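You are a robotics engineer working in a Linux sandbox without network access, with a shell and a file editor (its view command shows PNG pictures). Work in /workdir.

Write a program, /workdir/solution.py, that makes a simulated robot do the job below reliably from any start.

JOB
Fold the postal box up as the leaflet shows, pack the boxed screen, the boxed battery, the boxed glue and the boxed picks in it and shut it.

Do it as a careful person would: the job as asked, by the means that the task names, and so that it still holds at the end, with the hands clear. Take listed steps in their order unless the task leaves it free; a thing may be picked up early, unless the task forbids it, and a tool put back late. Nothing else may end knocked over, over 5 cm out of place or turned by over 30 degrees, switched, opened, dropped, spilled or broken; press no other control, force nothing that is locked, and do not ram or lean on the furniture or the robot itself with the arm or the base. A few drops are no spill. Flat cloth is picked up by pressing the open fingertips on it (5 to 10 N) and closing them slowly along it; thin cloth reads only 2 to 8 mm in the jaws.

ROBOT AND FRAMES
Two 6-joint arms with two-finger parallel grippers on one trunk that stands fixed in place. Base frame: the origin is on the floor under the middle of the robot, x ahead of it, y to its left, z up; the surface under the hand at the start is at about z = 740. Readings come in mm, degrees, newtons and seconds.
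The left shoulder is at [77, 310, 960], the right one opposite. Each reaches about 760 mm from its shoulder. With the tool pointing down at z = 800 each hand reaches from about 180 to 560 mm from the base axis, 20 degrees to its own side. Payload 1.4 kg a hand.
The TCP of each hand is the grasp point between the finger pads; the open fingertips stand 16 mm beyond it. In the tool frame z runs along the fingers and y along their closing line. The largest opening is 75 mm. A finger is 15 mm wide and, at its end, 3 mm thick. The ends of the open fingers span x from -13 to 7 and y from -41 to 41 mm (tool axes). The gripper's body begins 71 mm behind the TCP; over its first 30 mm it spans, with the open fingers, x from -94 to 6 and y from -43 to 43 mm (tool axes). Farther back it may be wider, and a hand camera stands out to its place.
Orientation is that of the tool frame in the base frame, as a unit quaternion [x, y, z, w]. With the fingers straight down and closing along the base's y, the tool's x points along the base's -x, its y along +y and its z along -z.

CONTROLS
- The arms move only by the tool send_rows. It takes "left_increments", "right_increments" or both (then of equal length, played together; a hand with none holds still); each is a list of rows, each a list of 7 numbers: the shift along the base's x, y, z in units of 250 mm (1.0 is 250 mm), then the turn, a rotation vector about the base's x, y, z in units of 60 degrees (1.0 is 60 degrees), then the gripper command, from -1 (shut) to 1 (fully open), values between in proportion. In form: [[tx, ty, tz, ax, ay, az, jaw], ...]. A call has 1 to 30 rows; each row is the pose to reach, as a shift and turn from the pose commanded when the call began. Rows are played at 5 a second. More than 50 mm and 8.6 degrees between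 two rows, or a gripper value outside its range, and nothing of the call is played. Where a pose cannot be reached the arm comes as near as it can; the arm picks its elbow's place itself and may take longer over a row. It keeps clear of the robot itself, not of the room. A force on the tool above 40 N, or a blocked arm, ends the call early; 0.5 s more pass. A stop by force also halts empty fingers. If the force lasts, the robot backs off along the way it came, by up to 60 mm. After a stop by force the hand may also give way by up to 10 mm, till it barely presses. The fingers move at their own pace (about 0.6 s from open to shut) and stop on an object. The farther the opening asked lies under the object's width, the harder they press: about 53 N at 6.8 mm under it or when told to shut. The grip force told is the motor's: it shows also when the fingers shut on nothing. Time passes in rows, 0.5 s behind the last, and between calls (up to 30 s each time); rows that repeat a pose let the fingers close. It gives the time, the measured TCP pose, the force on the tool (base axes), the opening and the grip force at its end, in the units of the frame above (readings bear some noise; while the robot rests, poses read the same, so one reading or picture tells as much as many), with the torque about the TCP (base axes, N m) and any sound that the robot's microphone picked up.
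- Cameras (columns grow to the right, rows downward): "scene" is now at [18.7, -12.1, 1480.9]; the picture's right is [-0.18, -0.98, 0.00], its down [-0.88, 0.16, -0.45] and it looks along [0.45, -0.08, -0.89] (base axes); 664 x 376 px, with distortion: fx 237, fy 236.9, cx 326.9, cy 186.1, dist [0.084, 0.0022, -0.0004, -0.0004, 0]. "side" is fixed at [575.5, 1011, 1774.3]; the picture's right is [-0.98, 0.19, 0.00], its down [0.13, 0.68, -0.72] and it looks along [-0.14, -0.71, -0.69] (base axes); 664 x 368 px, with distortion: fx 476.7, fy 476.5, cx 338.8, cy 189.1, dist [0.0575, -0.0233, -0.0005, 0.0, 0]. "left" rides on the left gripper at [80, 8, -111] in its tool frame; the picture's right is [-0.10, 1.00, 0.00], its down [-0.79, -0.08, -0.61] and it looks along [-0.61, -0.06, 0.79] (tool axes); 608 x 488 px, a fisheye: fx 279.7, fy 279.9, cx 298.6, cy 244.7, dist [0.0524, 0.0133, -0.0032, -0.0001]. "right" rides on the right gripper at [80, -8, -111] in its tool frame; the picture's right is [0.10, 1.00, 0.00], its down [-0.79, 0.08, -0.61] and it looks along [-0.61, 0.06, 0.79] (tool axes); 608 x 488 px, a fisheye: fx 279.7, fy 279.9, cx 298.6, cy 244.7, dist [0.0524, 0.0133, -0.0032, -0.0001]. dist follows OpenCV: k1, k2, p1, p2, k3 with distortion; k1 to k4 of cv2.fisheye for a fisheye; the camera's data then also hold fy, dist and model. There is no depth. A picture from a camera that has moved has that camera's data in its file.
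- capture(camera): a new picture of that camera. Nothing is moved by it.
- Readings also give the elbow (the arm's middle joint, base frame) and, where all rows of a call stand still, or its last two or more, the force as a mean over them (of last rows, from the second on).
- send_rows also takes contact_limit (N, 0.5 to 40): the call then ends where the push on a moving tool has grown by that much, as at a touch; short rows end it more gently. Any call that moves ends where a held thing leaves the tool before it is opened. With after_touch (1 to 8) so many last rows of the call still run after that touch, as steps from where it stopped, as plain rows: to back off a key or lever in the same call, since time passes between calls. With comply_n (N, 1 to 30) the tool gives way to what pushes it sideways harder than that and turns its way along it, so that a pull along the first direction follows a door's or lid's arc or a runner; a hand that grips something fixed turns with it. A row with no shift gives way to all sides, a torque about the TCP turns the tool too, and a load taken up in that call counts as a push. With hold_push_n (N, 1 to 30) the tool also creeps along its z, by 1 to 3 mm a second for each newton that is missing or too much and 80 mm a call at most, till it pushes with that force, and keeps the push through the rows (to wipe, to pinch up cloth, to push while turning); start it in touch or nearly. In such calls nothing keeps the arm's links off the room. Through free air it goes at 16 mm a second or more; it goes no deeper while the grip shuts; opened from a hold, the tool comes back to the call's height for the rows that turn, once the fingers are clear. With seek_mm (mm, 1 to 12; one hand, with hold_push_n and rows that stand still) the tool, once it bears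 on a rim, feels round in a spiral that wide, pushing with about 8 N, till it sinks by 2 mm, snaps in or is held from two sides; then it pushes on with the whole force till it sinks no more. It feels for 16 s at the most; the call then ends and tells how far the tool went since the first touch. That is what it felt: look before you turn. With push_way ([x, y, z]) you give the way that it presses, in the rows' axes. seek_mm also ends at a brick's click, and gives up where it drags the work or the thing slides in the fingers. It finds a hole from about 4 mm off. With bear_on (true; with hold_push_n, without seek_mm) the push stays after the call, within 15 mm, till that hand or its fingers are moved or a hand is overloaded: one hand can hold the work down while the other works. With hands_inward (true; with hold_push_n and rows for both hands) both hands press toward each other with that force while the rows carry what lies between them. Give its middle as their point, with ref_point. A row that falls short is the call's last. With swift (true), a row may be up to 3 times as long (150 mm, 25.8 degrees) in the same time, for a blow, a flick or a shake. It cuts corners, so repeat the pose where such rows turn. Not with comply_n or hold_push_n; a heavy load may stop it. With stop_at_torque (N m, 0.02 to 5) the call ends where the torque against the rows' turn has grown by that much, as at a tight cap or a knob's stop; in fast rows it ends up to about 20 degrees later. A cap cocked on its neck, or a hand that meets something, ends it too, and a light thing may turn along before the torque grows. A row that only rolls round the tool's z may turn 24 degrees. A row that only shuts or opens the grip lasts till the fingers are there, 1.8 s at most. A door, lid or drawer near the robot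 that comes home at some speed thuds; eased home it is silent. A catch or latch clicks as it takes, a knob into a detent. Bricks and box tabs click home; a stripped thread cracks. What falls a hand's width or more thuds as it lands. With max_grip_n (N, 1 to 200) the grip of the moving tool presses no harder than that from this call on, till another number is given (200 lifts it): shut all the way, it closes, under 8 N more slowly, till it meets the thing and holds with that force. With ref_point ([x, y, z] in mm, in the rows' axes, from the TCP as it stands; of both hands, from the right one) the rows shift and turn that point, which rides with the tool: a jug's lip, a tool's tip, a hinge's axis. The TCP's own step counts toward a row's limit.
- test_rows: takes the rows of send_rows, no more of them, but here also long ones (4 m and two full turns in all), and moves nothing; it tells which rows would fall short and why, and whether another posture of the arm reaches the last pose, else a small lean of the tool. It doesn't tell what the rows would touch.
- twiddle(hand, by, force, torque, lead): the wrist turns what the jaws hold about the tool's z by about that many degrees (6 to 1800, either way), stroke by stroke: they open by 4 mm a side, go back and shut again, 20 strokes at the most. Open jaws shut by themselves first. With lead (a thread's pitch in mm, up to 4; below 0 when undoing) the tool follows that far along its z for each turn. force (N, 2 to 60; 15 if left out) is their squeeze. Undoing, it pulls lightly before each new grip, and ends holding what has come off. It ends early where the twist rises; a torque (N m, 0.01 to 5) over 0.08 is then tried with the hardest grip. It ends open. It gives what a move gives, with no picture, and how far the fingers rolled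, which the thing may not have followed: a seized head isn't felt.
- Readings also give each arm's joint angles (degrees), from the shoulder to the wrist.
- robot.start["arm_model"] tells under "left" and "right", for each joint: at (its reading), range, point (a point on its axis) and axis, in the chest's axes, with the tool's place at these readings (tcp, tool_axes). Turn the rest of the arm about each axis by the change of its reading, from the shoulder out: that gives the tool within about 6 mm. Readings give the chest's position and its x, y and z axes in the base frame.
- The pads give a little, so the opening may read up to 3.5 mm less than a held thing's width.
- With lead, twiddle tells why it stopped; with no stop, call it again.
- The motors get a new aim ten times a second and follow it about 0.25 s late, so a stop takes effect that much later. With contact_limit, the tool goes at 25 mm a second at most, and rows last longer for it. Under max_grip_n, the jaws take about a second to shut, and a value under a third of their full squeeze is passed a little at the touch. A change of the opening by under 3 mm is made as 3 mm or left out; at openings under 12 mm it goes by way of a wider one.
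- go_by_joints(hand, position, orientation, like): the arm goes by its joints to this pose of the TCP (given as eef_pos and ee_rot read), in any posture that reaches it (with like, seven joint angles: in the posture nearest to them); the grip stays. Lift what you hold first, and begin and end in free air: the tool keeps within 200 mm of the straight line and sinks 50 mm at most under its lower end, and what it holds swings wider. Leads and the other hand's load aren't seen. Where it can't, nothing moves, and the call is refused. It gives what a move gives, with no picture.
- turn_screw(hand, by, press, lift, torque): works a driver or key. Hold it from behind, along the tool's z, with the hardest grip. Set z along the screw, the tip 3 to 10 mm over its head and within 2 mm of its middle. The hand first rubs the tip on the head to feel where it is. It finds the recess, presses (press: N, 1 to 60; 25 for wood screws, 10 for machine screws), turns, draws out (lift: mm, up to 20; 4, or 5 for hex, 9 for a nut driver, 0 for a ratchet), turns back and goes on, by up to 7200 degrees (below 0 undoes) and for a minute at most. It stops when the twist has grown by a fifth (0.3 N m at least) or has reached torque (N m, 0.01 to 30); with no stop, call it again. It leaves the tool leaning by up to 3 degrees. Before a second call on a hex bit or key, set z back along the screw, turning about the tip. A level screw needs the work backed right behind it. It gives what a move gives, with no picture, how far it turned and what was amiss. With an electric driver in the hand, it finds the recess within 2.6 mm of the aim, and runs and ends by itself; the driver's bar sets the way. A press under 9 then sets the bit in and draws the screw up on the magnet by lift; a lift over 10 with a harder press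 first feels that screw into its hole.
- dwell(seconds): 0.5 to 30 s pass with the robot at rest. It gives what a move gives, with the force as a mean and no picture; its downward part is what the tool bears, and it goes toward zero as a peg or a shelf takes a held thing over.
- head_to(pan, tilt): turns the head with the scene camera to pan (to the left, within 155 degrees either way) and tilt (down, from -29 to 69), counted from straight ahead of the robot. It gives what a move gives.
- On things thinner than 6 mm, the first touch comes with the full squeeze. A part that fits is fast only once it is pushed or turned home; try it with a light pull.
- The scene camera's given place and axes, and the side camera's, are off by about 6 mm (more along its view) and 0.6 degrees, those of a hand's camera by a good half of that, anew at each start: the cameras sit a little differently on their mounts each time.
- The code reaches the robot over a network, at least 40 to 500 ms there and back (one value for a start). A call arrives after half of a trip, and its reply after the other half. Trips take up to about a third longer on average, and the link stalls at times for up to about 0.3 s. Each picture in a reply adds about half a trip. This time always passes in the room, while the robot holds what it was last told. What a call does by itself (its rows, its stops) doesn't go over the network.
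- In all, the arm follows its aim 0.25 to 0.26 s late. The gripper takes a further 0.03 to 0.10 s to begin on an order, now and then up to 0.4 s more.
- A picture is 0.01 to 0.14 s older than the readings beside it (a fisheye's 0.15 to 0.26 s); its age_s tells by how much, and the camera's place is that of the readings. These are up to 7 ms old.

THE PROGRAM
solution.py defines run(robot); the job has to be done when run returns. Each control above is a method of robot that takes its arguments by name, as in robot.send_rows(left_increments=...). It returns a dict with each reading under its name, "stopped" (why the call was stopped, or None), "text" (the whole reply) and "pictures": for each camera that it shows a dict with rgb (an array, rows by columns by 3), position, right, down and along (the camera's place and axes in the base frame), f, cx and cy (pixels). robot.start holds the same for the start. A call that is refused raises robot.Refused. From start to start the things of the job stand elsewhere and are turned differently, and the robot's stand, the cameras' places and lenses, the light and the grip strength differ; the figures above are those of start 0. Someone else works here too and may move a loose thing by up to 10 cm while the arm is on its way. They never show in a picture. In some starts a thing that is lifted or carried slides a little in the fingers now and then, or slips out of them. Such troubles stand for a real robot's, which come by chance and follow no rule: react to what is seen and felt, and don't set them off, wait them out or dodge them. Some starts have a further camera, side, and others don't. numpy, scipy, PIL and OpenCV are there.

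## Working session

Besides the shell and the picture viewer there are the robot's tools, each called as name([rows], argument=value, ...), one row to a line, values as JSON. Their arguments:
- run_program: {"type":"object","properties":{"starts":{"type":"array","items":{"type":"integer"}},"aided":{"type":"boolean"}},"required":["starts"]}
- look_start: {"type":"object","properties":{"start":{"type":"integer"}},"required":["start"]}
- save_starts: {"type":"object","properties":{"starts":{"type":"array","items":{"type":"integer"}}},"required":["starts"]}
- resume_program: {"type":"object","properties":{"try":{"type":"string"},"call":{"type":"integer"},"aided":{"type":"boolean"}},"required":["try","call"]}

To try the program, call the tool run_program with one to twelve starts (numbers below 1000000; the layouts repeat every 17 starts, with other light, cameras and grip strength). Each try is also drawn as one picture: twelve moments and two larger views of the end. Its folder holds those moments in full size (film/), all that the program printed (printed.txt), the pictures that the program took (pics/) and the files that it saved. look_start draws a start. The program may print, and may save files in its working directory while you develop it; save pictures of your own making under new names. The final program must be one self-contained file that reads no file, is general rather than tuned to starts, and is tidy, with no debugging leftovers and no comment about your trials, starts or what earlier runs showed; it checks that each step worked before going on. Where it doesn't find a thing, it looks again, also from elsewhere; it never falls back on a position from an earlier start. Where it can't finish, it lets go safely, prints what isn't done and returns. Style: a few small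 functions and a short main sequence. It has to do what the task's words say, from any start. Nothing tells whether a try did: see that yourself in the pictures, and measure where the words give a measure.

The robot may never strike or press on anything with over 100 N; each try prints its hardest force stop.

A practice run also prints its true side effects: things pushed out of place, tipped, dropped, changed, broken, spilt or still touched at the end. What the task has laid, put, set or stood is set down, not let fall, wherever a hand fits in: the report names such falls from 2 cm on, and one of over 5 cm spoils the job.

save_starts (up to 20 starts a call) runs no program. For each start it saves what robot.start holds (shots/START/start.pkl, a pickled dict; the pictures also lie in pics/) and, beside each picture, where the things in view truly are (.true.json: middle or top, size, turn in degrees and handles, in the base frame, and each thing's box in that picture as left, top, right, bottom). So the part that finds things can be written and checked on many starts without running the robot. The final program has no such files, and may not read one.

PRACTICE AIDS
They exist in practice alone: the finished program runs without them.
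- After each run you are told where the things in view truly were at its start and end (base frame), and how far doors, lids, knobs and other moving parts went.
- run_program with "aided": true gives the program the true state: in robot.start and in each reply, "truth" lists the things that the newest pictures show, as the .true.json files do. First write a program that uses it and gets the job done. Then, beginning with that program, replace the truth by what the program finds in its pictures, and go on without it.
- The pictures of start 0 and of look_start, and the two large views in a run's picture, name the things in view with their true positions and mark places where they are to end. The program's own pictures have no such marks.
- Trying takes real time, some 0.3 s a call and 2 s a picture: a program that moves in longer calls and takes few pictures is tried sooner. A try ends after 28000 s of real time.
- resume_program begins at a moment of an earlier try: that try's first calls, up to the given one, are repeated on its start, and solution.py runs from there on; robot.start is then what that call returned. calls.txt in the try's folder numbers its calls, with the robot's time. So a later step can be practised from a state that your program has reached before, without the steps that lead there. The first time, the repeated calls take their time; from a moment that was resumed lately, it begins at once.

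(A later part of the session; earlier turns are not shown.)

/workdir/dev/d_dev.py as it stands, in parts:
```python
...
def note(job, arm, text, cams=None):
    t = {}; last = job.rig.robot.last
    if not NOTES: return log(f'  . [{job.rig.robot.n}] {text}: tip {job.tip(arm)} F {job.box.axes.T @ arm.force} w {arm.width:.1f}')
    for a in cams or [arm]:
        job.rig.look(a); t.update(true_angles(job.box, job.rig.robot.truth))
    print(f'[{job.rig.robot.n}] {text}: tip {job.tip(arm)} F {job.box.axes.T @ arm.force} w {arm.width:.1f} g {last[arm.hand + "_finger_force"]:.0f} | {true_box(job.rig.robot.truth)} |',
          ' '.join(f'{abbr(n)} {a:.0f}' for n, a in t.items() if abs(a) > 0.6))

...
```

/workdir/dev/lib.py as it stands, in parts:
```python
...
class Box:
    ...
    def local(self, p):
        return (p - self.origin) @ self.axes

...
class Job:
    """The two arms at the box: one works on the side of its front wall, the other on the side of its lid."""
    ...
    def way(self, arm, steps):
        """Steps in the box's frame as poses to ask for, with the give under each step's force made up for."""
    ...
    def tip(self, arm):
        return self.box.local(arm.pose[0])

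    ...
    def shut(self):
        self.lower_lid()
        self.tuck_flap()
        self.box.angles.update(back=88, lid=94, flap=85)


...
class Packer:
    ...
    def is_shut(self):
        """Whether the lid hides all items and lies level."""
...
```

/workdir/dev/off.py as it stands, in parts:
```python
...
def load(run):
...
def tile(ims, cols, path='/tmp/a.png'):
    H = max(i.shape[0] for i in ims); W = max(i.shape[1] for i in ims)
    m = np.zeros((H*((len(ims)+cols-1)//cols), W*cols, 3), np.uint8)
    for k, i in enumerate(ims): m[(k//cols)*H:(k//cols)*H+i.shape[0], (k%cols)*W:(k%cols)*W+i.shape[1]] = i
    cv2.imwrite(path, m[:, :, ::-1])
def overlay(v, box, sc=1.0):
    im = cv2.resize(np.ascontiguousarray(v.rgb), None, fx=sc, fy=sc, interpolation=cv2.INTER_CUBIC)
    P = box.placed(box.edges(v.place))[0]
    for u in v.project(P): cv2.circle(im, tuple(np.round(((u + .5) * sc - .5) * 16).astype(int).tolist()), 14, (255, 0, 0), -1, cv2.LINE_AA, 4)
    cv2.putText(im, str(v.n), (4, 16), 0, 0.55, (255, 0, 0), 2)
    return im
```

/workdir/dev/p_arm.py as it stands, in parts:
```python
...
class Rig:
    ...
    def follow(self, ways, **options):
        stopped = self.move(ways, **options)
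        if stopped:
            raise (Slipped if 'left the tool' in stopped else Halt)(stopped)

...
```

```bash
cd /workdir/dev && cat p_kin.py p_blank.py p_item.py; cat build.py sm lg hist.py vw.py off.py ed.py
```

```text
import collections
import contextlib
import copy
import functools
import itertools
import re

import numpy as np
import cv2
from scipy.optimize import least_squares
from scipy.spatial.transform import Rotation

# ---------------------------------------------------------------- geometry

X, Y, Z = np.eye(3)
DOWN = np.diag([-1.0, 1.0, -1.0])
HANDS = ('left', 'right')
TABLE = 740.0


def vec(*a):
    return np.array(a, float)


def unit(v):
    return v / np.linalg.norm(v)


def sin(a):
    return np.sin(np.radians(a))


def cos(a):
    return np.cos(np.radians(a))


def angle(y, x):
    return np.degrees(np.arctan2(y, x))


def wrap(a):
    return (a + 180) % 360 - 180


def rot(v):
    """Rotation matrix of a rotation vector in degrees."""
    return cv2.Rodrigues(np.radians(np.asarray(v, float)))[0]


def rotvec(R):
    return Rotation.from_matrix(R).as_rotvec(degrees=True)


class Chain:
    """Forward and inverse kinematics of one arm, from the robot's own arm model."""
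    JOINTS = [0, 1, 3, 4, 5, 6]
    HOME = vec(0, 0, 90, 90, 90, 0)

    def __init__(self, start, hand):
        m = start['arm_model'][hand]
        C, o = np.array(start['chest axes']).T, np.array(start['chest position'])
        self.at = np.array(m['at'])[self.JOINTS]
        self.limits = np.array(m['range'])[self.JOINTS]
        self.points = np.array(m['point'])[self.JOINTS] @ C.T + o
        self.axes = np.array([unit(C @ m['axis'][j]) for j in self.JOINTS])
        self.tcp = C @ m['tcp'] + o
        self.tool = rot(rotvec(C @ np.array(m['tool_axes']).T))
        self.tcp, self.tool, self.points, self.axes = self.forward(self.HOME)
        self.at = self.HOME

    def forward(self, q):
        R, t, points, axes = np.eye(3), np.zeros(3), [], []
        for a, c, d in zip(self.axes, self.points, q - self.at):
            points.append(R @ c + t)
            axes.append(R @ a)
            Q = rot(a * d)
            t, R = t + R @ (c - Q @ c), R @ Q
        return R @ self.tcp + t, R @ self.tool, np.array(points), np.array(axes)

    def inverse(self, p, R):
        """Joint angles of the elbow-up posture, or None out of reach."""
        base, shoulder, elbow, wrist, bend = self.points[:5]
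        knot = vec(wrist[0], wrist[1], bend[2])
        w = p + R @ self.tool.T @ (knot - self.tcp) - base
        azimuth = angle(w[1], w[0])
        R = rot(-Z * azimuth) @ R
        pitch = angle(-R[2, 2], R[0, 2])
        side = np.degrees(np.arcsin(np.clip(R[1, 2], -1, 1)))
        rest = (rot(Y * (pitch - 90)) @ rot(X * side) @ DOWN).T @ R
        link = wrist[2] - bend[2]
        r = np.hypot(w[0], w[1]) - link * cos(pitch) - (shoulder - base)[0]
        z = w[2] + link * sin(pitch) - (shoulder - base)[2]
        upper, fore = (elbow - shoulder)[2], np.hypot(*(wrist - elbow)[[0, 2]])
        c = (r * r + z * z - upper ** 2 - fore ** 2) / (2 * upper * fore)
        if abs(c) > 0.985:
            return None
        knee = np.degrees(np.arccos(c))
        lift = angle(r, z) - angle(fore * sin(knee), upper + fore * c)
        knee += angle(*(wrist - elbow)[[2, 0]])
        signs = np.sign([self.axes[0, 2], 1, 1, 1, self.axes[4, 0], -self.axes[5, 2]])
        turn = vec(azimuth, lift, knee - 90, pitch - lift - knee, side, angle(rest[1, 0], rest[0, 0]))
        return self.HOME + signs * turn


# ---------------------------------------------------------------- finding the blank

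CARD = 3.0
# half of the flat blank's outline in its own frame: x across, y toward the lid, origin in the floor's middle
OUTLINE = np.array([
    (0, -182.5), (37, -182.5), (37, -185.5), (69, -185.5), (69, -182.5), (96, -182.5), (99.2, -129), (101, -129),
    (103, -138), (138, -138), (147.7, -119), (148.2, -79), (150, -79), (150, 78), (148.2, 78), (148.2, 115.5),
    (138.4, 134), (103, 134), (99, 135.5), (110, 140), (120.7, 150.2), (130, 164.5), (138.1, 182), (138.1, 262),
    (99, 276.8), (97, 283), (93.6, 283), (81.3, 324), (0, 324)])


def placed(points, spot):
    """Points of the box's frame in the base frame; spot is the floor's x, y and turn."""
    return points @ rot(Z * spot[2]).T + vec(spot[0], spot[1], TABLE)


def outline_samples(step=6.0):
    points, normals = [], []
    for a, b in zip(OUTLINE, OUTLINE[1:]):
        length = np.linalg.norm(b - a)
        t = (b - a) / length
        for d in np.arange(3, length - 2.9, step) if length > 10 else []:
            for s in (1, -1):
                points.append([s * (a[0] + t[0] * d), a[1] + t[1] * d, CARD])
                normals.append([s * t[1], -t[0], 0])
    return np.array(points), np.array(normals)


def edge_profiles(view, points, normals, tangents, reach, camera=None):
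    """The drop in brightness along a line across each edge: the lines' pixels, their ways and the drops."""
    uv = view.project(points, camera)
    along = view.project(points + tangents, camera) - uv
    n = along[:, ::-1] * [-1, 1] / np.linalg.norm(along, axis=1)[:, None]
    n *= np.sign(((view.project(points + normals, camera) - uv) * n).sum(1))[:, None]
    line = (uv[:, None] + np.arange(-reach - 1, reach + 1.01, 0.5)[:, None] * n[:, None]).astype(np.float32)
    profile = cv2.remap(view.blue, line[..., 0], line[..., 1], cv2.INTER_LINEAR, borderValue=np.nan)
    return line[:, 1:-1], n, (profile[:, :-2] - profile[:, 2:]) / (profile[:, 1:-1] + 30)


def find_edges(*where):
    """Where the card's bright face ends near each outline point: the points found, their pixels and normals."""
    line, n, drop = edge_profiles(*where)
    drop = np.nan_to_num(drop)
    i, k = np.arange(len(n)), drop[:, 1:-1].argmax(1) + 1
    a, b, c = drop[i, k - 1], drop[i, k], drop[i, k + 1]
    ok = (b > 0.03) & (a > 0) & (c > 0) & (b >= a) & (b >= c)
    shift = 0.25 * (a - c) / np.minimum(a - 2 * b + c, -1e-9)
    return ok, (line[i, k] + shift[:, None] * n)[ok], n[ok]


def match_outline(view, spot, reaches):
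    """Fit the camera's place to the flat blank at spot; return the outline points seen, their pixels and normals."""
    points, normals = outline_samples()
    world, facing, x = placed(points, spot), normals @ rot(Z * spot[2]).T, np.zeros(6)
    camera = lambda x: (view.place + x[:3], rot(x[3:]) @ view.axes)
    for reach in reaches:
        ok, uv, n = find_edges(view, world, facing, np.cross(facing, Z), reach, camera(x))
        miss = lambda x: ((view.project(world[ok], camera(x)) - uv) * n).sum(1)
        x = least_squares(lambda x: np.r_[miss(x), x[:3] / 30, x[3:] / 6], x, loss='cauchy', f_scale=reach / 5).x
    good = np.abs(miss(x)) < 1.0
    return points[ok][good], uv[good], n[good]


def fit_spot(view, spot):
    points, uv, n = match_outline(view, spot, (6, 4, 3, 2))
    return least_squares(lambda s: ((view.project(placed(points, s)) - uv) * n).sum(1), spot).x


def find_fingertips(views):
    """Pixels of the two fingertips in pictures that one camera took with its fingers open."""
    grey = np.max([v.rgb.astype(np.float32).mean(2) for v in views], 0)
    found = []
    for u0, v0 in ((226, 210), (372, 210)):
        patch = cv2.resize(grey[v0 - 30:v0 + 25, u0 - 28:u0 + 28], None, fx=4, fy=4, interpolation=cv2.INTER_CUBIC)
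        labels = cv2.connectedComponents((patch < np.percentile(patch, [4, 55]).mean()).astype(np.uint8))[1]
        v, u = np.nonzero(labels == np.bincount(labels[-1][labels[-1] > 0], minlength=1).argmax())
        found.append((u0 - 28.4 + u[v <= v.min() + 8].mean() / 4, v0 - 30.5 + v.min() / 4))
    return np.array(found)


def calibrate(rig, spot, views):
    """Fit the errors of both arms and of the scene camera, and the blank's spot, to pictures of the blank."""
    opened = [[v for v in views if v.arm is arm and v.width > 70] for arm in rig.arms]
    tips = [(vs[0], find_fingertips(vs)) for vs in opened]
    x = prior = np.r_[Arm.PRIOR, Arm.PRIOR, np.zeros(6), spot]
    spread = np.r_[Arm.SPREAD, Arm.SPREAD, [7.0] * 3, [0.6] * 3, 30, 30, 10]
    share = {rig.left: slice(0, 21), rig.right: slice(21, 42), None: slice(42, 48)}
    camera = functools.cache(lambda view, errors: view.camera(np.array(errors)))

    def edge_misses(x, view, points, uv, n):
        return ((view.project(placed(points, x[48:]), camera(view, tuple(x[share[view.arm]]))) - uv) * n).sum(1)

    def misses(x):
        out = [(x - prior) / spread]
        out += [edge_misses(x, *s) * w * np.sqrt((10 if s[0].arm else 60) / len(s[1])) for s, w in zip(seen, trust)]
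        for v, uv in tips:
            p, R = v.arm.true_pose(v.motors, v.joints, x[share[v.arm]])
            ends = p + np.array([[5.5, -38.8, 0], [5.5, 38.8, 0]]) @ R.T
            out.append((v.project(ends, v.camera(x[share[v.arm]])) - uv).ravel() / 0.7)
        return np.concatenate(out)

    for reaches in ((26, 16, 8, 4, 3), (8, 4, 3), (4, 3)):
        seen = [(v, *match_outline(v, x[48:], reaches if v.arm else (5, 3, 2))) for v in views]
        seen = [s for s in seen if len(s[1]) > 50]
        trust = np.ones(len(seen))
        for _ in range(3):
            x = least_squares(misses, x, x_scale=spread, max_nfev=4).x
            scatter = np.array([np.sqrt(np.mean(edge_misses(x, *s) ** 2)) for s in seen])
            trust = 1 / np.sqrt(1 + (scatter / 1.5) ** 4)
        rig.left.errors, rig.right.errors, rig.scene_errors = x[:21], x[21:42], x[42:48]
        for v in views:
            v.place, v.axes = v.camera(x[share[v.arm]])
    return x[48:], scatter


def tool(heading, lean=0.0, toward=0.0):
    """Fingers down with the hand's camera looking along heading, then leaned so that they point toward a heading."""
    return rot(lean * vec(sin(toward), -cos(toward), 0)) @ rot(Z * heading) @ DOWN


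def parked(arm):
    return vec(270, 470 * arm.side, 990), tool(20 * arm.side)


def survey(rig, arm, spot):
    """Pictures of the blank by one hand's camera from several postures."""
    s, views = arm.side, []
    x = np.clip(spot[0] - 30, 330, 400)
    for dx, y, z, heading, lean, toward, opening in (
            (-80, 230, 900, -50, 10, -50, 75), (0, 60, 850, -130, 30, -40, 75), (60, -60, 840, -140, 15, -60, 75),
            (70, -40, 830, -30, 15, -20, 0), (-30, -60, 820, 40, 20, -90, 0), (-30, 70, 820, -10, 12, 170, 0),
            (-110, 60, 830, 0, 20, 0, 0), (90, 170, 840, -110, 20, -110, 75)):
        rig.move({arm: [(vec(x + dx, y * s, z), tool(heading * s, lean, toward * s), opening)]}, rest=2)
        views.append(rig.look(arm))
    rig.move({arm: [(vec(300, 300 * s, 950), tool(0)), parked(arm)]})
    return views


def find_blank(rig):
    """Find the flat blank, and calibrate the arms on it; again if it was moved meanwhile."""
    rig.move({arm: [parked(arm)] for arm in rig.arms})
    for tilt in (60, 54, 66, 60):
        rig.take(rig.call('head_to', pan=0, tilt=tilt))
        scene = rig.look()
        score, box = search(scene, Box(vec(400, 0, 0)), range(0, 360, 4))
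        log('search', score, box.spot)
        if score < 0.4:
            continue
        spot = fit_spot(scene, box.spot)
        views = [scene] + survey(rig, rig.left, spot) + survey(rig, rig.right, spot)
        scene = rig.look()
        moved = fit_spot(scene, search(scene, box, range(-40, 41, 4))[1].spot) - spot
        log('moved', moved)
        if np.abs(np.r_[moved[:2], 3 * wrap(moved[2])]).max() > 3:
            continue
        spot, scatter = calibrate(rig, spot, views)
        for arm in rig.arms:
            arm.white = card_tint([v for v in views if v.arm is arm], spot)
        log('blank', spot, len(scatter), scatter, (rig.left.white * 100).round(), (rig.right.white * 100).round())
        return spot
    raise Halt('the postal box is not to be found')


# ---------------------------------------------------------------- seeing the four small boxes

# length, width and height; colour against the card's; place in the postal box as u, v and turn
Item = collections.namedtuple('Item', 'name hand size tint place')
ITEMS = (Item('screen', 'left', (132, 59, 18), (0.5, -0.38), (22, 38, 0)),
         Item('battery', 'left', (82, 52, 18), (-0.17, -0.04), (48, -27, 0)),
         Item('glue', 'right', (100, 24, 20), (0.17, -1.0), (-68, 5, 90)),
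         Item('picks', 'right', (62, 45, 17), (-0.33, 0.4), (-24.5, -30, 90)))
OTHER_TINTS = ((0, 0.03), (0.11, -0.22), (0.2, -0.42))


def radius(item):
    return np.hypot(*item.size[:2]) / 2


def corners(item, spot):
    """An item's corners when it lies at spot, which holds its foot's x, y and z and its turn."""
    signs = np.array([(a, b, c) for c in (0, 1) for a in (-0.5, 0.5) for b in (-0.5, 0.5)])
    return signs * item.size @ rot(Z * spot[3]).T + spot[:3]


def tints(view):
    logs = np.log(cv2.GaussianBlur(view.rgb.astype(np.float32), (0, 0), 1.0) + 1)
    return logs[..., ::2] - logs[..., 1:2]


def card_tint(views, spot):
    """The colour in which one camera shows the flat blank."""
    grid = placed(np.stack(np.broadcast_arrays(np.arange(-80, 80, 8.)[:, None], np.arange(-60, 260, 8.), CARD), -1), spot)
    seen = [v.sample(tints(v), grid)[(v.sample(v.blue, grid) > 60) & (v.sample(v.rgb, grid).max(2) < 245)] for v in views]
    return np.median(np.concatenate(seen), 0)


def item_mask(view, item):
    tint = tints(view) - view.arm.white
    known = np.array([item.tint, *OTHER_TINTS, *(other.tint for other in ITEMS if other is not item)], np.float32)
    mask = np.linalg.norm(tint[:, :, None] - known, axis=3).argmin(2) == 0
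    green = view.rgb[..., 1]
    mask &= (green > 12) & (green < np.percentile(green, 85) * (0.55 if item.name == 'battery' else 9))
    mask = cv2.morphologyEx(mask.astype(np.float32), cv2.MORPH_OPEN, np.ones((2, 2)))
    return cv2.morphologyEx(mask, cv2.MORPH_CLOSE, np.ones((5, 5)))


def find_item(view, item, near, half=130, res=0.7):
    """The best match for an item that rests at near's height: how many mm its outline is off, and its spot."""
    x, y = (c + np.arange(-half, half, res) for c in near[:2])
    top, eye = near[2] + item.size[2], view.place
    mask = view.sample(item_mask(view, item), np.stack(np.broadcast_arrays(x[:, None], y, top), -1)) > 0.5
    ways = np.stack([cos(np.arange(0, 360, 10)), sin(np.arange(0, 360, 10))])
    best = (np.inf, None)
    for contour in cv2.findContours(mask.astype(np.uint8), cv2.RETR_EXTERNAL, cv2.CHAIN_APPROX_SIMPLE)[0]:
        hull = (cv2.convexHull(contour)[:, 0, ::-1] * res + [x[0], y[0]]).astype(np.float32)
        if not 0.5 < cv2.contourArea(hull) / item.size[0] / item.size[1] < 2.5:
            continue

        def misses(s):
            c = corners(item, vec(s[0], s[1], near[2], s[2])) - eye
            c[:4, 2] += s[4]
            outline = (eye + c * (top - eye[2]) / c[:, 2:])[:, :2]
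            return np.r_[(outline @ ways).max(0) + s[3] - (hull @ ways).max(0), s[3], s[4] / 15]

        middle, sides, turn = cv2.minAreaRect(hull)
        first = [*middle, turn + 90 * (sides[0] < sides[1]), 0, 5]
        fit = least_squares(misses, first, loss='soft_l1', bounds=([-np.inf] * 4 + [0], [np.inf] * 4 + [item.size[2]]))
        miss = np.sqrt(np.mean(fit.fun ** 2))
        if miss < best[0]:
            best = miss, vec(*fit.x[:2], near[2], fit.x[2])
    return best
#!/usr/bin/env python3
"""build.py exp.py [run_dir checkpoint_name] -> ../solution.py"""
import sys, base64, pickle, os
os.chdir('/workdir/dev')
parts = [p for p in open('PARTS').read().split()]
src = ''.join(open(p).read() for p in parts) + open('d_dev.py').read() + '\n' + open(sys.argv[1]).read()
ck = ''
if len(sys.argv) > 2:
    raw = open(f'/workdir/runs/{sys.argv[2]}/ck_{sys.argv[3]}.pkl', 'rb').read()
    ck = base64.b64encode(raw).decode(); print('resume try', sys.argv[2], 'call', pickle.loads(raw)[0])
src += f'\nCHECKPOINT = {ck!r}\n'
compile(src, 'solution.py', 'exec')
open('/workdir/solution.py', 'w').write(src)
open('/workdir/dev/lib.py', 'w').write(''.join(open(p).read() for p in parts) + open('d_dev.py').read())
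#!/bin/bash
# calls per step, halts, slips
cd /workdir/runs; for d in ${1}_*; do echo -n "$d: "; grep '== ' $d/log.txt | sed 's/\[\([0-9]*\)\] == \([0-9]*\).*/\2 \1/' | awk '{if(NR>1) printf "%s:%d ", k, $2-n; k=$1; n=$2} END {print k": @"n}'; grep 'HALT\|slipped\|^DONE\|^<run\|Error' $d/log.txt | uniq -c | cut -c1-${W:-170} | head -${N:-6}; done
#!/bin/bash
cd /workdir/runs; d=${1:-$(ls -dt * | head -1)}; echo $d; grep -v 'the force on the tool changed by\|stops so far\|\] stopped in' $d/log.txt | grep -v '^blank\|^ \[\|^    [~^]\|^Traceback\|in run$\|main(tap' | cut -c1-${W:-220}
"""hist.py run names...: true angles over the pictures, when they change"""
import sys, pickle
from lib import SHORT
V = pickle.load(open(f'/workdir/runs/{sys.argv[1]}/views.pkl', 'rb'))
for name in sys.argv[2:]:
    last, out = None, []
    for e in V:
        for t in e['truth'] or []:
            if 'now' in t and SHORT[t['name'][11:]] == name and (last is None or abs(t['now'] - last) > 1.2):
                last = t['now']; out.append(f"{e['n']}:{last:.0f}")
    print(name, *out)
#!/usr/bin/env python3
"""vw.py run cols scale [crop x0,y0,x1,y1|-] n1 n2 ... : pictures by call number (ranges a-b)"""
import sys, pickle, cv2, numpy as np, os, glob
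run = sys.argv[1]
if run == '.': run = os.path.basename(max(glob.glob('/workdir/runs/*'), key=os.path.getmtime))
cols, sc, crop = int(sys.argv[2]), float(sys.argv[3]), sys.argv[4]
V = pickle.load(open(f'/workdir/runs/{run}/views.pkl', 'rb')); ims = []
for a in sys.argv[5:]:
    only = None
    if a[0] in 'slr': only, a = a[0], a[1:]
    lo, hi = (list(map(int, a.split('-'))) * 2)[:2]
    for e in V:
        if lo <= e['n'] <= hi and (not only or (e['hand'] or 's')[0] == only):
            im = cv2.imdecode(np.frombuffer(e['png'], np.uint8), 1)[:, :, ::-1]
            if crop != '-': x0, y0, x1, y1 = map(int, crop.split(',')); im = im[y0:y1, x0:x1]
            s = sc
            if crop == '-' and not e['hand']: im = im[40:290, 180:490]; s = sc * 1.95
            im = cv2.resize(np.ascontiguousarray(im), None, fx=s, fy=s, interpolation=cv2.INTER_CUBIC if s > 1 else cv2.INTER_AREA)
            cv2.putText(im, f"{e['n']} {e['hand'] or ''}", (4, 16), 0, 0.55, (0, 0, 255), 2); ims.append(im)
H = max(i.shape[0] for i in ims); W = max(i.shape[1] for i in ims)
m = np.zeros((H*((len(ims)+cols-1)//cols), W*cols, 3), np.uint8)
for k, i in enumerate(ims): m[(k//cols)*H:(k//cols)*H+i.shape[0], (k%cols)*W:(k%cols)*W+i.shape[1]] = i
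cv2.imwrite('/tmp/a.png', m); print(len(ims), m.shape)
from lib import *
import lib
def load(run):
    s = int(run.split('start')[1].split('_')[0]) % 17
    st = pickle.load(open(f'/workdir/shots/{s}/start.pkl', 'rb'))
    class R: start = st
    rig = Rig(R); out = []
    for e in pickle.load(open(f'/workdir/runs/{run}/views.pkl', 'rb')):
        if e['read']: rig.take(e['read'])
        rig.left.errors, rig.right.errors, rig.scene_errors = [np.r_[x, np.zeros(5)] if len(x) == 16 else x for x in e['errors']]
        pic = dict(e['data'], rgb=cv2.imdecode(np.frombuffer(e['png'], np.uint8), 1))
        v = View(pic, rig, getattr(rig, e['hand']) if e['hand'] else None); v.n = e['n']; v.truth = e['truth']; v.prior = thaw(e.get('prior')); v.choices = e.get('choices'); v.white = e.get('white')
        out.append(v)
    return rig, out
def tile(ims, cols, path='/tmp/a.png'):
    H = max(i.shape[0] for i in ims); W = max(i.shape[1] for i in ims)
    m = np.zeros((H*((len(ims)+cols-1)//cols), W*cols, 3), np.uint8)
    for k, i in enumerate(ims): m[(k//cols)*H:(k//cols)*H+i.shape[0], (k%cols)*W:(k%cols)*W+i.shape[1]] = i
    cv2.imwrite(path, m[:, :, ::-1])
def overlay(v, box, sc=1.0):
    im = cv2.resize(np.ascontiguousarray(v.rgb), None, fx=sc, fy=sc, interpolation=cv2.INTER_CUBIC)
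    P = box.placed(box.edges(v.place))[0]
    for u in v.project(P): cv2.circle(im, tuple(np.round(((u + .5) * sc - .5) * 16).astype(int).tolist()), 14, (255, 0, 0), -1, cv2.LINE_AA, 4)
    cv2.putText(im, str(v.n), (4, 16), 0, 0.55, (255, 0, 0), 2)
    return im
def sub(path, a, b):
    s = open(path).read(); assert s.count(a) == 1, (path, a, s.count(a)); open(path, 'w').write(s.replace(a, b))
```

```bash
cd /workdir/dev && mkdir -p old/c10 && cp p_*.py d_dev.py old/c10/ && for s in 27 28 21 23; do W=230 ./lg 069_start$s | sed -n '/== 16/,$p' | head -24; done
```

```text
[453] == 16 shut the lid
hidden? [np.float64(0.6), np.float64(1.0), np.float64(0.9), np.float64(0.6)]
[458] look l [391.7  19.6] -1.4 q0.89 | 395,20,741 179 t0 | back 41 lid 0/7
  . [462] wall up: tip [-21.7  81.9  44.2] F [-0.6  2.3 -0.4] w 0.0
  . [463] lid over: tip [-21.5  65.2  53.5] F [-0.7  3.5  1.5] w 74.9
[465] look l [395.1  18.5] -1.8 q0.70 | 395,22,741 179 t0 | lid 55/56
  . [467] tucked: tip [-21.9 -67.6  60.3] F [ -0.5 -17.5  11.5] w 39.0
hidden? [np.float64(0.8), np.float64(1.1), np.float64(1.0), np.float64(0.5)]
[475] look l [397.7  14.1] -0.8 q0.71 | 394,12,741 179 t0 | back 32 lid 55/49 flap 55/17
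  . [480] wall up: tip [-22.3  82.4  44.3] F [0.1 6.3 0.6] w 0.0
  . [481] lid over: tip [-20.5  62.8  54. ] F [-0.  -0.4  0.7] w 74.9
[483] look l [389.7   9.4] -1.0 q0.73 | 394,13,741 179 t0 | lid 62/68 flap 55/17
  . [485] tucked: tip [-21.1 -72.2  42. ] F [-0.7 -5.1  1.8] w 32.2
hidden? [np.float64(18.4), inf, inf, inf]
[493] look l [396.3  16.1] 0.3 q0.53 | 396,11,741 179 t0 | back 87 lid 96/61 flap 85/18
[496] look S [459.6  36.9] -16.6 q0.25 | 396,11,741 179 t0 | flap 85/18
[498] look l [396.9  16.1] 0.0 q0.66 | 396,11,741 179 t0 | back 88 lid 98/61 flap 85/18
   [499] TIGHT hands 449 platform 213 joints 2
DONE 1331.2
[468] == 16 shut the lid
hidden? [np.float64(0.4), np.float64(2.7), np.float64(0.8), np.float64(0.5)]
[472] look r [388.4 -30.7] 0.7 q0.86 | 389,-30,741 1 t0 | back 35 lid 5/6
  . [476] wall up: tip [-22.   83.1  42.2] F [-0.9  7.5  1.5] w 0.0
  . [477] lid over: tip [-21.5  64.7  52.2] F [-1.1  3.8  2.1] w 73.0
[479] look r [388.5 -48.4] 1.3 q0.50 | 388,-35,741 1 t0 | lid 54/58
  . [481] tucked: tip [-22.1 -67.8  62.7] F [  1.3 -18.6  14.7] w 34.0
hidden? [np.float64(0.6), np.float64(1.0), np.float64(0.9), np.float64(0.6)]
[489] look r [388.5 -27.6] 0.2 q0.81 | 388,-28,741 1 t0 | back 48 lid 45/51 flap 55/19
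  . [494] wall up: tip [-22.1  83.6  44.2] F [-0.8  5.6  1.4] w 0.1
  . [495] lid over: tip [-20.8  63.   54.2] F [-0.4  0.2  2. ] w 75.0
[497] look r [385.8 -22.3] 0.1 q0.73 | 388,-28,741 1 t0 | lid 61/68 flap 55/19
  . [499] tucked: tip [-21.2 -73.1  40.8] F [-0.1 -4.6  2.1] w 34.8
hidden? [np.float64(0.7), np.float64(1.6), np.float64(0.9), np.float64(0.5)]
[507] look r [389.3 -27.9] -0.4 q0.91 | 389,-26,741 0 t0 | back 44 lid 61/53 flap 52/22
  . [512] wall up: tip [-22.7  84.9  41.7] F [-1.   7.7  0.2] w 0.0
  . [513] lid over: tip [-19.4  62.8  54. ] F [-0.2 -0.4  1.2] w 74.8
[515] look r [385.9 -28. ] -0.2 q0.64 | 388,-29,741 0 t0 | lid 60/68 flap 52/22
  . [517] tucked: tip [-21.2 -72.5  40.9] F [ 1.8 -6.   3.5] w 36.5
hidden? [np.float64(0.6), np.float64(0.8), np.float64(0.9), np.float64(0.6)]
[525] look r [389.4 -33.9] -0.5 q0.94 | 388,-31,741 0 t0 | back 44 lid 61/53 flap 49/19
  . [530] wall up: tip [-22.6  85.2  42.1] F [ 1.2 10.6  2.7] w 0.0
  . [531] lid over: tip [-20.2  62.3  53.7] F [-0.7  0.7  2. ] w 74.6
[533] look r [385.8 -33.4] -0.8 q0.62 | 388,-35,741 0 t0 | back 91/84 lid 60/68 flap 49/19
[424] == 16 shut the lid
hidden? [np.float64(0.6), np.float64(2.7), np.float64(0.8), np.float64(0.3)]
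[428] look r [394.3 -21.5] 1.8 q0.91 | 388,-26,741 1 t0 | back 32 lid 8/5
  . [432] wall up: tip [-22.5  81.5  43.5] F [ 0.6  5.8 -0.1] w 0.0
  . [433] lid over: tip [-25.2  65.5  54.8] F [-1.6  6.4  6.2] w 73.0
[435] look r [394.3 -21.5] 1.8 q0.00 | 387,-43,741 4 t0 | lid 44/41
  . [437] tucked: tip [-18.7 -65.5  49.9] F [-1.3 -2.1  6. ] w 31.2
   [439] stopped: stopped in row 6 (left hand): the force on the tool passed its limit at 42 N (the readings are from after the stop); the commanded pose is now the measured one
HALT stopped in row 6 (left hand): the force on the tool passed its limit at 42 N (the readings are from after the stop); the commanded pose is now the measured one ['shut:1247', 'tuck_flap:1242', 'go:879', 'follow:274']
   [445] TIGHT hands 570 platform 127 joints 2
   [447] TIGHT hands 677 platform 171 joints 2
[448] look S [644.9 155.8] 41.5 q0.17 | 398,-120,741 10 t0 | 
hidden? [np.float64(0.7), np.float64(2.1), np.float64(4.2), np.float64(0.6)]
[452] look r [395.  -20.9] 2.9 q0.19 | 398,-120,741 10 t0 | back 48/46 lid 55/21
   [454] TIGHT hands 405 platform 175 joints 2
[455] look S [645.2 155.3] 41.5 q0.17 | 398,-120,741 10 t0 | 
[457] look r [393.4 -20.3] 2.5 q0.18 | 398,-120,741 10 t0 | back 48/46 lid 55/21
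   [459] TIGHT hands 407 platform 175 joints 2
[460] look S [644.8 155.2] 41.5 q0.17 | 398,-120,741 10 t0 | 
[462] look r [398.1 -21. ] 2.2 q0.22 | 398,-120,741 10 t0 | back 47/46 lid 56/21
   [464] TIGHT hands 424 platform 175 joints 2
[465] look S [645.3 155.2] 41.6 q0.17 | 398,-120,741 10 t0 | 
HALT the postal box cannot be made out ['is_shut:1499', 'lid_slope:1171', 'look:969']
   [467] TIGHT hands 677 platform 176 joints 2
[425] == 16 shut the lid
hidden? [np.float64(0.7), np.float64(0.9), np.float64(0.9), np.float64(0.8)]
[429] look r [398.7 -25.3] 0.3 q0.86 | 408,-31,741 0 t0 | back 36 lid 4/4
  . [433] wall up: tip [-22.5  80.6  43.6] F [-0.2  5.7 -0.7] w 0.0
  . [434] lid over: tip [-22.8  63.6  52.7] F [-0.5  2.4  2.1] w 74.5
[436] look r [393.6 -32.4] 1.0 q0.49 | 408,-34,741 0 t0 | lid 57/56
  . [438] tucked: tip [-20.4 -74.6  37.3] F [ 1.6 -4.8 -0.3] w 32.5
hidden? [np.float64(7.4), inf, inf, inf]
[446] look r [401.5 -25.3] 0.0 q0.97 | 408,-32,741 -1 t0 | back 88 lid 96/95 flap 85/85
   [448] TIGHT hands 271 platform 222 joints 2
DONE 1221.6
```

```bash
cd /workdir/dev && for s in 24 25 26 29 33; do W=200 ./lg 069_start$s | sed -n '/== 16/,$p' | head -14; done; ls /workdir/runs | tail -50 | tr '\n' ' '
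```

```text
[477] == 16 shut the lid
hidden? [np.float64(0.7), np.float64(3.5), np.float64(0.7), np.float64(0.4)]
[481] look r [396.5 -36.2] 0.8 q0.88 | 392,-37,741 1 t0 | back 35 lid 9/7
  . [485] wall up: tip [-22.4  81.5  43.5] F [-0.5  4.5 -0.9] w 0.0
  . [486] lid over: tip [-21.9  63.3  54.3] F [-0.3  2.3  2.4] w 73.1
[488] look r [397.4 -39.8] 0.6 q0.65 | 392,-42,741 1 t0 | lid 56/54
  . [490] tucked: tip [-21.5 -75.2  35.4] F [ 0.  -6.3 -0.4] w 33.3
hidden? [np.float64(7.6), inf, inf, inf]
[498] look r [397.9 -44.5] 0.2 q0.99 | 392,-46,741 0 t0 | back 88 lid 96/95 flap 85/85
DONE 1338.8
[465] == 16 shut the lid
hidden? [np.float64(0.5), np.float64(0.7), np.float64(0.8), np.float64(0.4)]
[470] look l [389.6  31.9] -0.8 q0.91 | 399,33,741 179 t0 | back 41/37 lid 0/5
  . [474] wall up: tip [-20.6  82.6  43.4] F [ 0.1  2.6 -2. ] w 0.3
  . [475] lid over: tip [-21.3  65.1  53.7] F [-0.7  2.1  2. ] w 75.1
[477] look l [390.7  32.5] -0.3 q0.83 | 399,35,741 179 t0 | lid 55/56
  . [479] tucked: tip [-20.7 -74.3  37.5] F [-1.1 -5.5 -0.9] w 32.6
hidden? [np.float64(7.3), inf, inf, inf]
[487] look l [393.1  31.2] -0.2 q0.82 | 398,32,741 180 t0 | back 87 lid 94/95 flap 85/85
DONE 1333.5
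[438] == 16 shut the lid
hidden? [np.float64(0.6), np.float64(1.6), np.float64(1.1), np.float64(0.5)]
[442] look r [394.6 -28. ] -0.8 q0.88 | 393,-24,741 0 t0 | back 35 lid 7/4
  . [446] wall up: tip [-21.4  82.2  43.4] F [ 1.1  5.6 -0.2] w 0.0
  . [447] lid over: tip [-20.7  64.2  53.6] F [-2.1  2.   3.3] w 73.0
[449] look r [395.5 -26.4] -0.0 q0.63 | 393,-27,741 0 t0 | lid 51/55
  . [451] tucked: tip [-20.8 -75.1  36. ] F [ 0.9 -6.   0.3] w 31.9
hidden? [np.float64(7.3), inf, inf, inf]
[459] look r [397.9 -29.6] -0.5 q1.02 | 394,-28,741 0 t0 | back 88 lid 97/95 flap 85/85
   [462] TIGHT hands 259 platform 171 joints 2
DONE 1309.2
[482] == 16 shut the lid
hidden? [np.float64(0.5), np.float64(3.2), np.float64(0.9), np.float64(0.5)]
[486] look r [389.8 -31.5] -0.3 q0.85 | 385,-29,741 0 t0 | back 33 lid 7/4
  . [490] wall up: tip [-20.8  83.   41.7] F [-0.1  8.   0.5] w 0.0
  . [491] lid over: tip [-21.1  63.9  53.4] F [-0.2  3.1  3.2] w 75.1
[493] look r [385.  -44.2] -0.3 q0.47 | 385,-33,741 0 t0 | lid 58/57
  . [495] tucked: tip [-19.8 -75.3  35.4] F [ 1. -5. -1.] w 31.8
hidden? [np.float64(7.5), inf, inf, inf]
[503] look r [392.8 -32.9] -0.4 q0.95 | 385,-32,741 0 t0 | back 88 lid 99/95 flap 85/85
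   [505] TIGHT hands 272 platform 216 joints 2
DONE 1323.5
[490] == 16 shut the lid
hidden? [np.float64(0.8), np.float64(1.7), np.float64(0.9), np.float64(0.5)]
[494] look r [396.2 -22.8] 0.3 q0.87 | 391,-21,741 1 t0 | back 40 lid 0/4
  . [498] wall up: tip [-21.7  80.4  44.9] F [0.  4.5 0.3] w 0.0
  . [499] lid over: tip [-20.4  63.7  53.9] F [-1.3  1.8  2.2] w 74.9
[501] look r [398.1 -27.5] 0.6 q0.62 | 391,-21,741 1 t0 | lid 53/56
  . [503] tucked: tip [-19.9 -74.3  36.3] F [ 1.6 -5.  -0.6] w 32.8
hidden? [np.float64(7.7), inf, inf, inf]
[511] look r [397.5 -29.3] -0.1 q0.99 | 392,-29,741 1 t0 | back 89 lid 93/95 flap 85/85
   [514] TIGHT hands 259 platform 170 joints 2
DONE 1468.0
054_start16 054_start3 054_start5 054_start9 055_start0 056_start3 057_start0 057_start10 057_start12 057_start16 057_start5 057_start9 058_start5 059_start0 059_start10 059_start12 059_start5 059_start9 060_start10 061_start10 062_start10 063_start10 064_start18 064_start19 064_start21 064_start22 064_start23 064_start24 064_start25 064_start26 064_start28 064_start30 064_start31 064_start32 065_start23 066_start23 067_start32 068_start32 069_start17 069_start20 069_start21 069_start23 069_start24 069_start25 069_start26 069_start27 069_start28 069_start29 069_start32 069_start33 
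```

```bash
cd /workdir/dev && cat > t1.py <<'E'
from off import *
ims=[]
for run, ns in (('069_start27',(458,465)),('069_start28',(472,479)),('069_start21',(428,435)),('069_start25',(470,477))):
    rig, views = load(run)
    for v in views:
        if v.n in ns: ims.append(overlay(v, v.prior, 0.8))
tile(ims, 4)
E
./py t1.py
```

```text
(no output)
```

View /tmp/a.png

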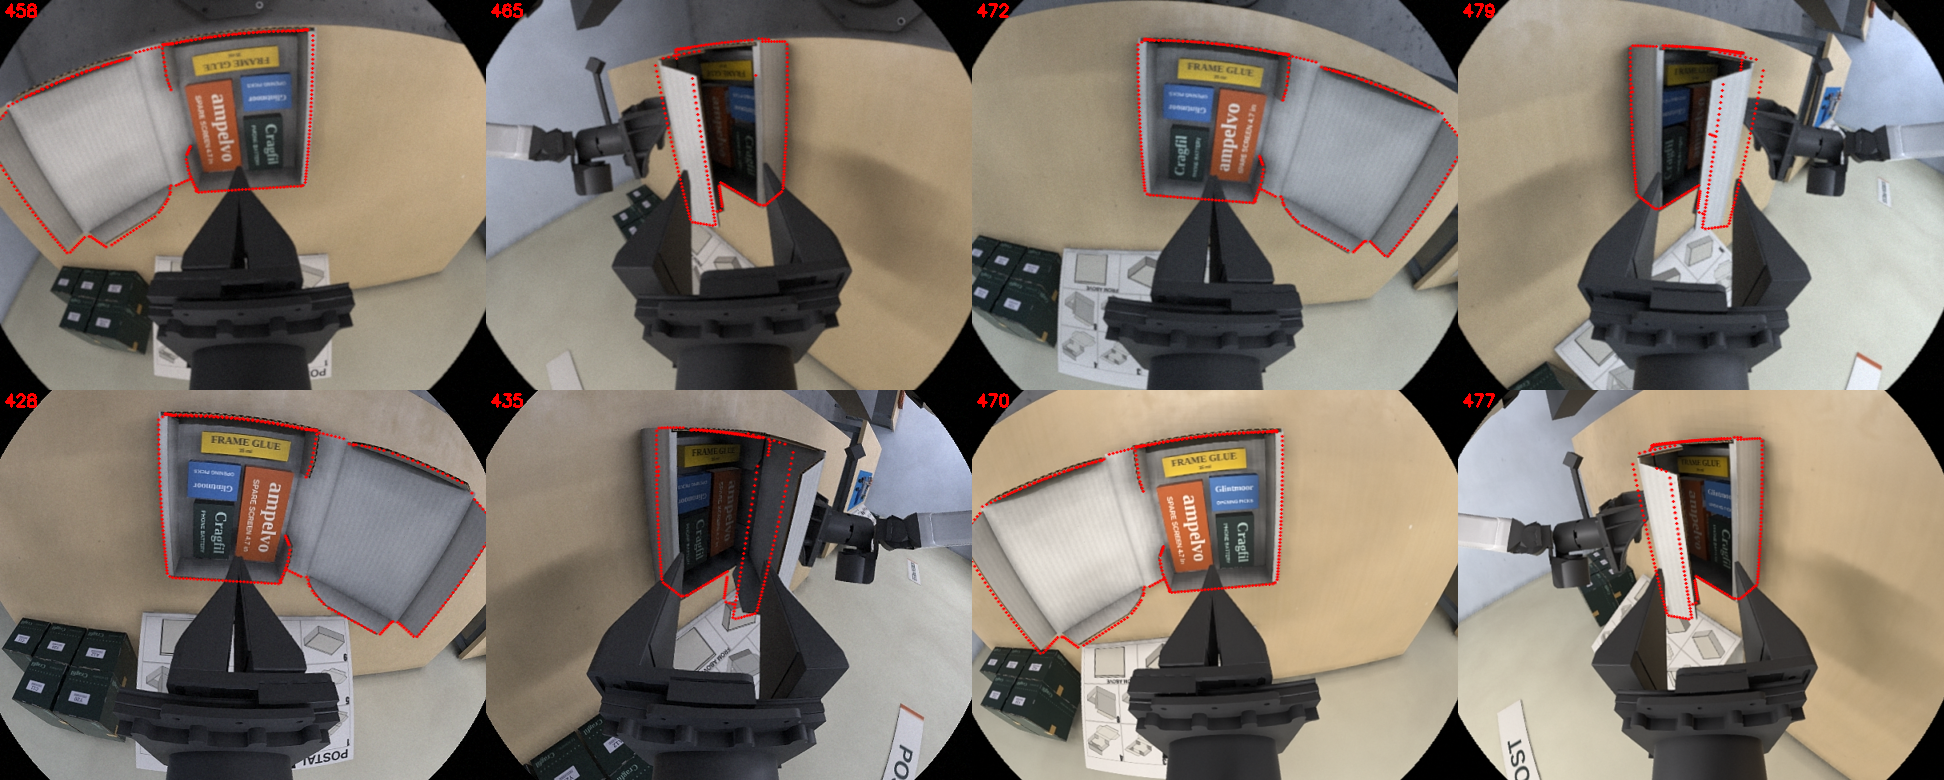

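```bash
cd /workdir/dev && cat > e36.py <<'E'
NOTES = True
def together(self, *pairs, **options):
    for pair in pairs:
        self.rig.follow({arm: self.way(arm, [s]) for arm, s in zip((self.front, self.back), pair)}, **options)
        p, R = self.front.pose
        tips = [self.box.local(p + s * R[:, 1] * self.front.width / 2)[1:] for s in (-1, 1)]
        note(self, self.front, f'tips {tips[0]} {tips[1]} back {self.tip(self.back)}', [self.back, self.front])
Job.together = together
def main(robot, state):
    first, job, packer = state; rig = job.rig; rig.robot = robot
    packer.is_shut()
    job.shut()
E
python3 build.py e36.py 069_start28 16
```

```text
resume try 069_start28 call 468
```

resume_program(try="069_start28", call=468, aided=true)

```text
start 28: the program ran to its end; ended at 1264 s after 43 calls; force stops 1, the hardest at 40 N; side effects: kit box lid is still touched; picture: runs/070_start28/film.png
truly, at the start (base frame, mm): postal box middle [404.0, -71.0, 741.0], turned -24.0 degrees; boxed screen middle [380.0, 339.0, 749.0], turned -115.0 degrees; postal box inside top [404.0, -69.0, 743.0], turned -24.0 degrees; boxed battery middle [609.0, 298.0, 749.0], turned -52.0 degrees; boxed glue middle [354.0, -412.0, 750.0], turned 57.0 degrees; boxed picks middle [437.0, -308.0, 748.0], turned -134.0 degrees; postal box left front ear middle [245.0, -118.0, 741.0], turned to -0.0 degrees (shut 90.0, open 0.0); postal box front wall middle [361.0, -168.0, 741.0], turned to -0.0 degrees (shut 90.0, open 0.0); postal box wall top middle [349.0, -193.0, 741.0], turned to -0.0 degrees (shut 90.0, open 0.0); postal box inner wall middle [338.0, -217.0, 741.0], turned to -0.0 degrees (shut 90.0, open 0.0); postal box left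 back ear middle [332.0, 76.0, 741.0], turned to 0.0 degrees (shut 90.0, open 0.0); postal box left side middle [289.0, -20.0, 741.0], turned to 0.0 degrees (shut 90.0, open 0.0); postal box left lid wing middle [384.0, 167.0, 741.0], turned to 0.0 degrees (shut 90.0, open 0.0); postal box right front ear middle [475.0, -220.0, 741.0], turned to -0.0 degrees (shut 90.0, open 0.0); postal box back wall middle [447.0, 26.0, 741.0], turned to -0.0 degrees (shut 90.0, open 0.0); postal box right side middle [519.0, -122.0, 741.0], turned to 0.0 degrees (shut 90.0, open 0.0)
truly, at the end (base frame, mm): postal box middle [387.0, -29.0, 741.0], turned 0.0 degrees; boxed screen middle [406.0, 10.0, 752.0], turned -90.0 degrees; postal box inside top [387.0, -27.0, 743.0], turned 0.0 degrees; boxed battery middle [438.0, -54.0, 752.0], turned -91.0 degrees; boxed glue middle [319.0, -22.0, 753.0], turned -180.0 degrees; boxed picks middle [362.0, -58.0, 751.0], turned -1.0 degrees; postal box lid middle [387.0, 3.0, 838.0], turned to 60.1 degrees (shut 90.0, open 0.0); postal box left lid wing middle [289.0, -12.0, 826.0], turned to 87.3 degrees (shut 90.0, open 0.0); postal box lid flap middle [387.0, -74.0, 895.0], turned to 17.7 degrees (shut 90.0, open 0.0); postal box back wall middle [387.0, 57.0, 765.0], turned to 79.7 degrees (shut 90.0, open 0.0); postal box wall top middle [387.0, -107.0, 789.0], turned to 93.9 degrees (shut 90.0, open 0.0); postal box left back ear middle [312.0, 49.0, 766.0], turned to 88.9 degrees (shut 90.0, open 0.0); postal box front wall middle [388.0, -111.0, 766.0], turned to 89.4 degrees (shut 90.0, open 0.0); postal box inner wall middle [387.0, -104.0, 765.0], turned to 85.2 degrees (shut 90.0, open 0.0); postal box right lid wing middle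 [485.0, -11.0, 826.0], turned to 87.8 degrees (shut 90.0, open 0.0); postal box left front ear middle [315.0, -108.0, 766.0], turned to 89.6 degrees (shut 90.0, open 0.0)
truly, parts that move: postal box left front ear turns from 90 (shut) to 0 (open) degrees: -0 at the start, -77.2 to 161.8 on the way, 89.6 at the end; postal box front wall turns from 90 (shut) to 0 (open) degrees: -0 at the start, -0.1 to 90.7 on the way, 89.4 at the end; postal box wall top turns from 90 (shut) to 0 (open) degrees: -0 at the start, -0 to 98.6 on the way, 93.9 at the end; postal box inner wall turns from 90 (shut) to 0 (open) degrees: -0 at the start, -1.4 to 110.3 on the way, 85.2 at the end; postal box left back ear turns from 90 (shut) to 0 (open) degrees: 0 at the start, -77.2 to 161.8 on the way, 88.9 at the end; postal box left side turns from 90 (shut) to 0 (open) degrees: 0 at the start, 0 to 161 on the way, 89.7 at the end; postal box left lid wing turns from 90 (shut) to 0 (open) degrees: 0 at the start, 0 to 163.8 on the way, 87.3 at the end; postal box right front ear turns from 90 (shut) to 0 (open) degrees: -0 at the start, -69.5 to 155.4 on the way, 89.6 at the end
```

```bash
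cd /workdir/dev && W=260 ./lg; python3 vw.py . 6 0.55 - 476-510
```

```text
070_start28
hidden? [np.float64(0.5), np.float64(1.2), np.float64(0.8), np.float64(0.6)]
[472] look r [388.5 -28.8] 0.7 q0.85 | 389,-30,741 1 t0 | back 39 lid 0/6 flap 58/50
[477] wall up: tip [-22.   81.4  43.3] F [-1.5  6.5  0.4] w 0.0 g 42 | 389,-30,741 1 t0 | top 93 front 91 inner 86 back 90 NBE 90 NFE 91 lid 6 FFE 91 FBE 90 NW 87
[479] lid over: tip [-21.1  65.   51.9] F [0.5 1.9 2.2] w 73.0 g 0 | 388,-39,741 1 t0 | top 94 inner 85 front 90 back 90 NFE 90 NBE 90 lid 54 flap 50 FFE 90 FBE 90
[481] look r [386.5 -31.1] 0.8 q0.65 | 388,-39,741 2 t0 | lid 54/54
[485] tips [-89.9  51.3] [-68.2 111.2] back [-19.7  58.1  57.4]: tip [-21.4 -79.   81.2] F [-1.1 -1.3  2. ] w 63.7 g 1 | 388,-33,741 1 t0 | flap 57 top 94 back 86 lid 67 front 89 NBE 89 inner 85 NFE 90 NW 88 FBE 89
[488] tips [-85.8  43.8] [-64.1 103.7] back [-19.9  57.9  57.5]: tip [-21.8 -75.   73.8] F [-0.1 -2.6  1.7] w 63.7 g 1 | 388,-32,741 1 t0 | flap 69 top 94 back 84 lid 70 front 89 inner 85 NBE 89 NFE 90 NW 88 FBE 89
[491] tips [-81.1  39.8] [-58.8  99.4] back [-20.4  54.9  57.3]: tip [-21.8 -69.9  69.6] F [ 0.2 -8.6  2.2] w 63.7 g 1 | 388,-31,741 1 t0 | top 94 flap 92 back 85 front 90 lid 71 inner 85 NBE 89 NFE 90 NW 88 FBE 89
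[494] tips [-79.7  40.3] [-59.   91.6] back [-20.6  55.1  54.1]: tip [-21.1 -69.4  65.9] F [  0.2 -11.4   5. ] w 55.4 g 0 | 387,-29,742 1 t0 | flap 75 top 94 back 86 front 89 inner 85 lid 78 NBE 89 NFE 90 NW 88 FFE 90
[497] tips [-80.6  33.3] [-61.5  72. ] back [-20.7  56.2  50.8]: tip [-21.1 -71.1  52.6] F [ 0.3 -9.3  1.7] w 43.1 g 0 | 387,-25,741 0 t0 | flap 62 top 94 front 89 inner 85 back 86 lid 84 NFE 90 NBE 89 NW 88 FFE 90
[500] tips [-81.2  32.5] [-63.7  60.9] back [-20.7  54.3  46.7]: tip [-21.2 -72.4  46.7] F [  1.7 -11.6   6.8] w 33.4 g 10 | 387,-25,741 1 t0 | flap 42 top 94 front 89 inner 85 back 87 lid 88 NFE 90 NBE 89 NW 88 FFE 90
[501] tucked: tip [-21.2 -72.4  46.7] F [  1.7 -11.6   6.8] w 33.4 g 10 | 387,-25,741 1 t0 | flap 42 top 94 front 90 inner 85 back 87 lid 88 NFE 90 NBE 89 NW 88 FFE 90
[504] tips [-101.4   31. ] [-85.5  57.9] back [-19.9  51.2  44.2]: tip [-19.5 -93.4  44.4] F [-0.7  0.7 -0.1] w 31.3 g 0 | 387,-29,741 0 t0 | flap 32 top 94 front 89 inner 85 back 90 lid 86 NFE 90 NBE 90 NW 88 NS 90
[508] tips [-120.6   29.4] [-104.7   56.3] back [-20.7  51.   45.4]: tip [ -20.4 -112.7   42.9] F [-1.7  1.4 -0.6] w 31.3 g 0 | 387,-29,741 0 t0 | flap 4 back 90 lid 88 top 94 front 89 inner 85 NBE 90 NFE 90 NW 88 NS 90
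[511] tips [-151.1  100.1] [-135.4  127.2] back [-20.3  52.4 111.7]: tip [ -21.6 -143.3  113.7] F [ 0.4  0.1 -0.1] w 31.3 g 0 | 387,-29,741 0 t0 | lid 60 NW 87 flap 18 back 80 top 94 NBE 89 front 89 inner 85 FW 88 NFE 90
21 (1072, 2004, 3)
```

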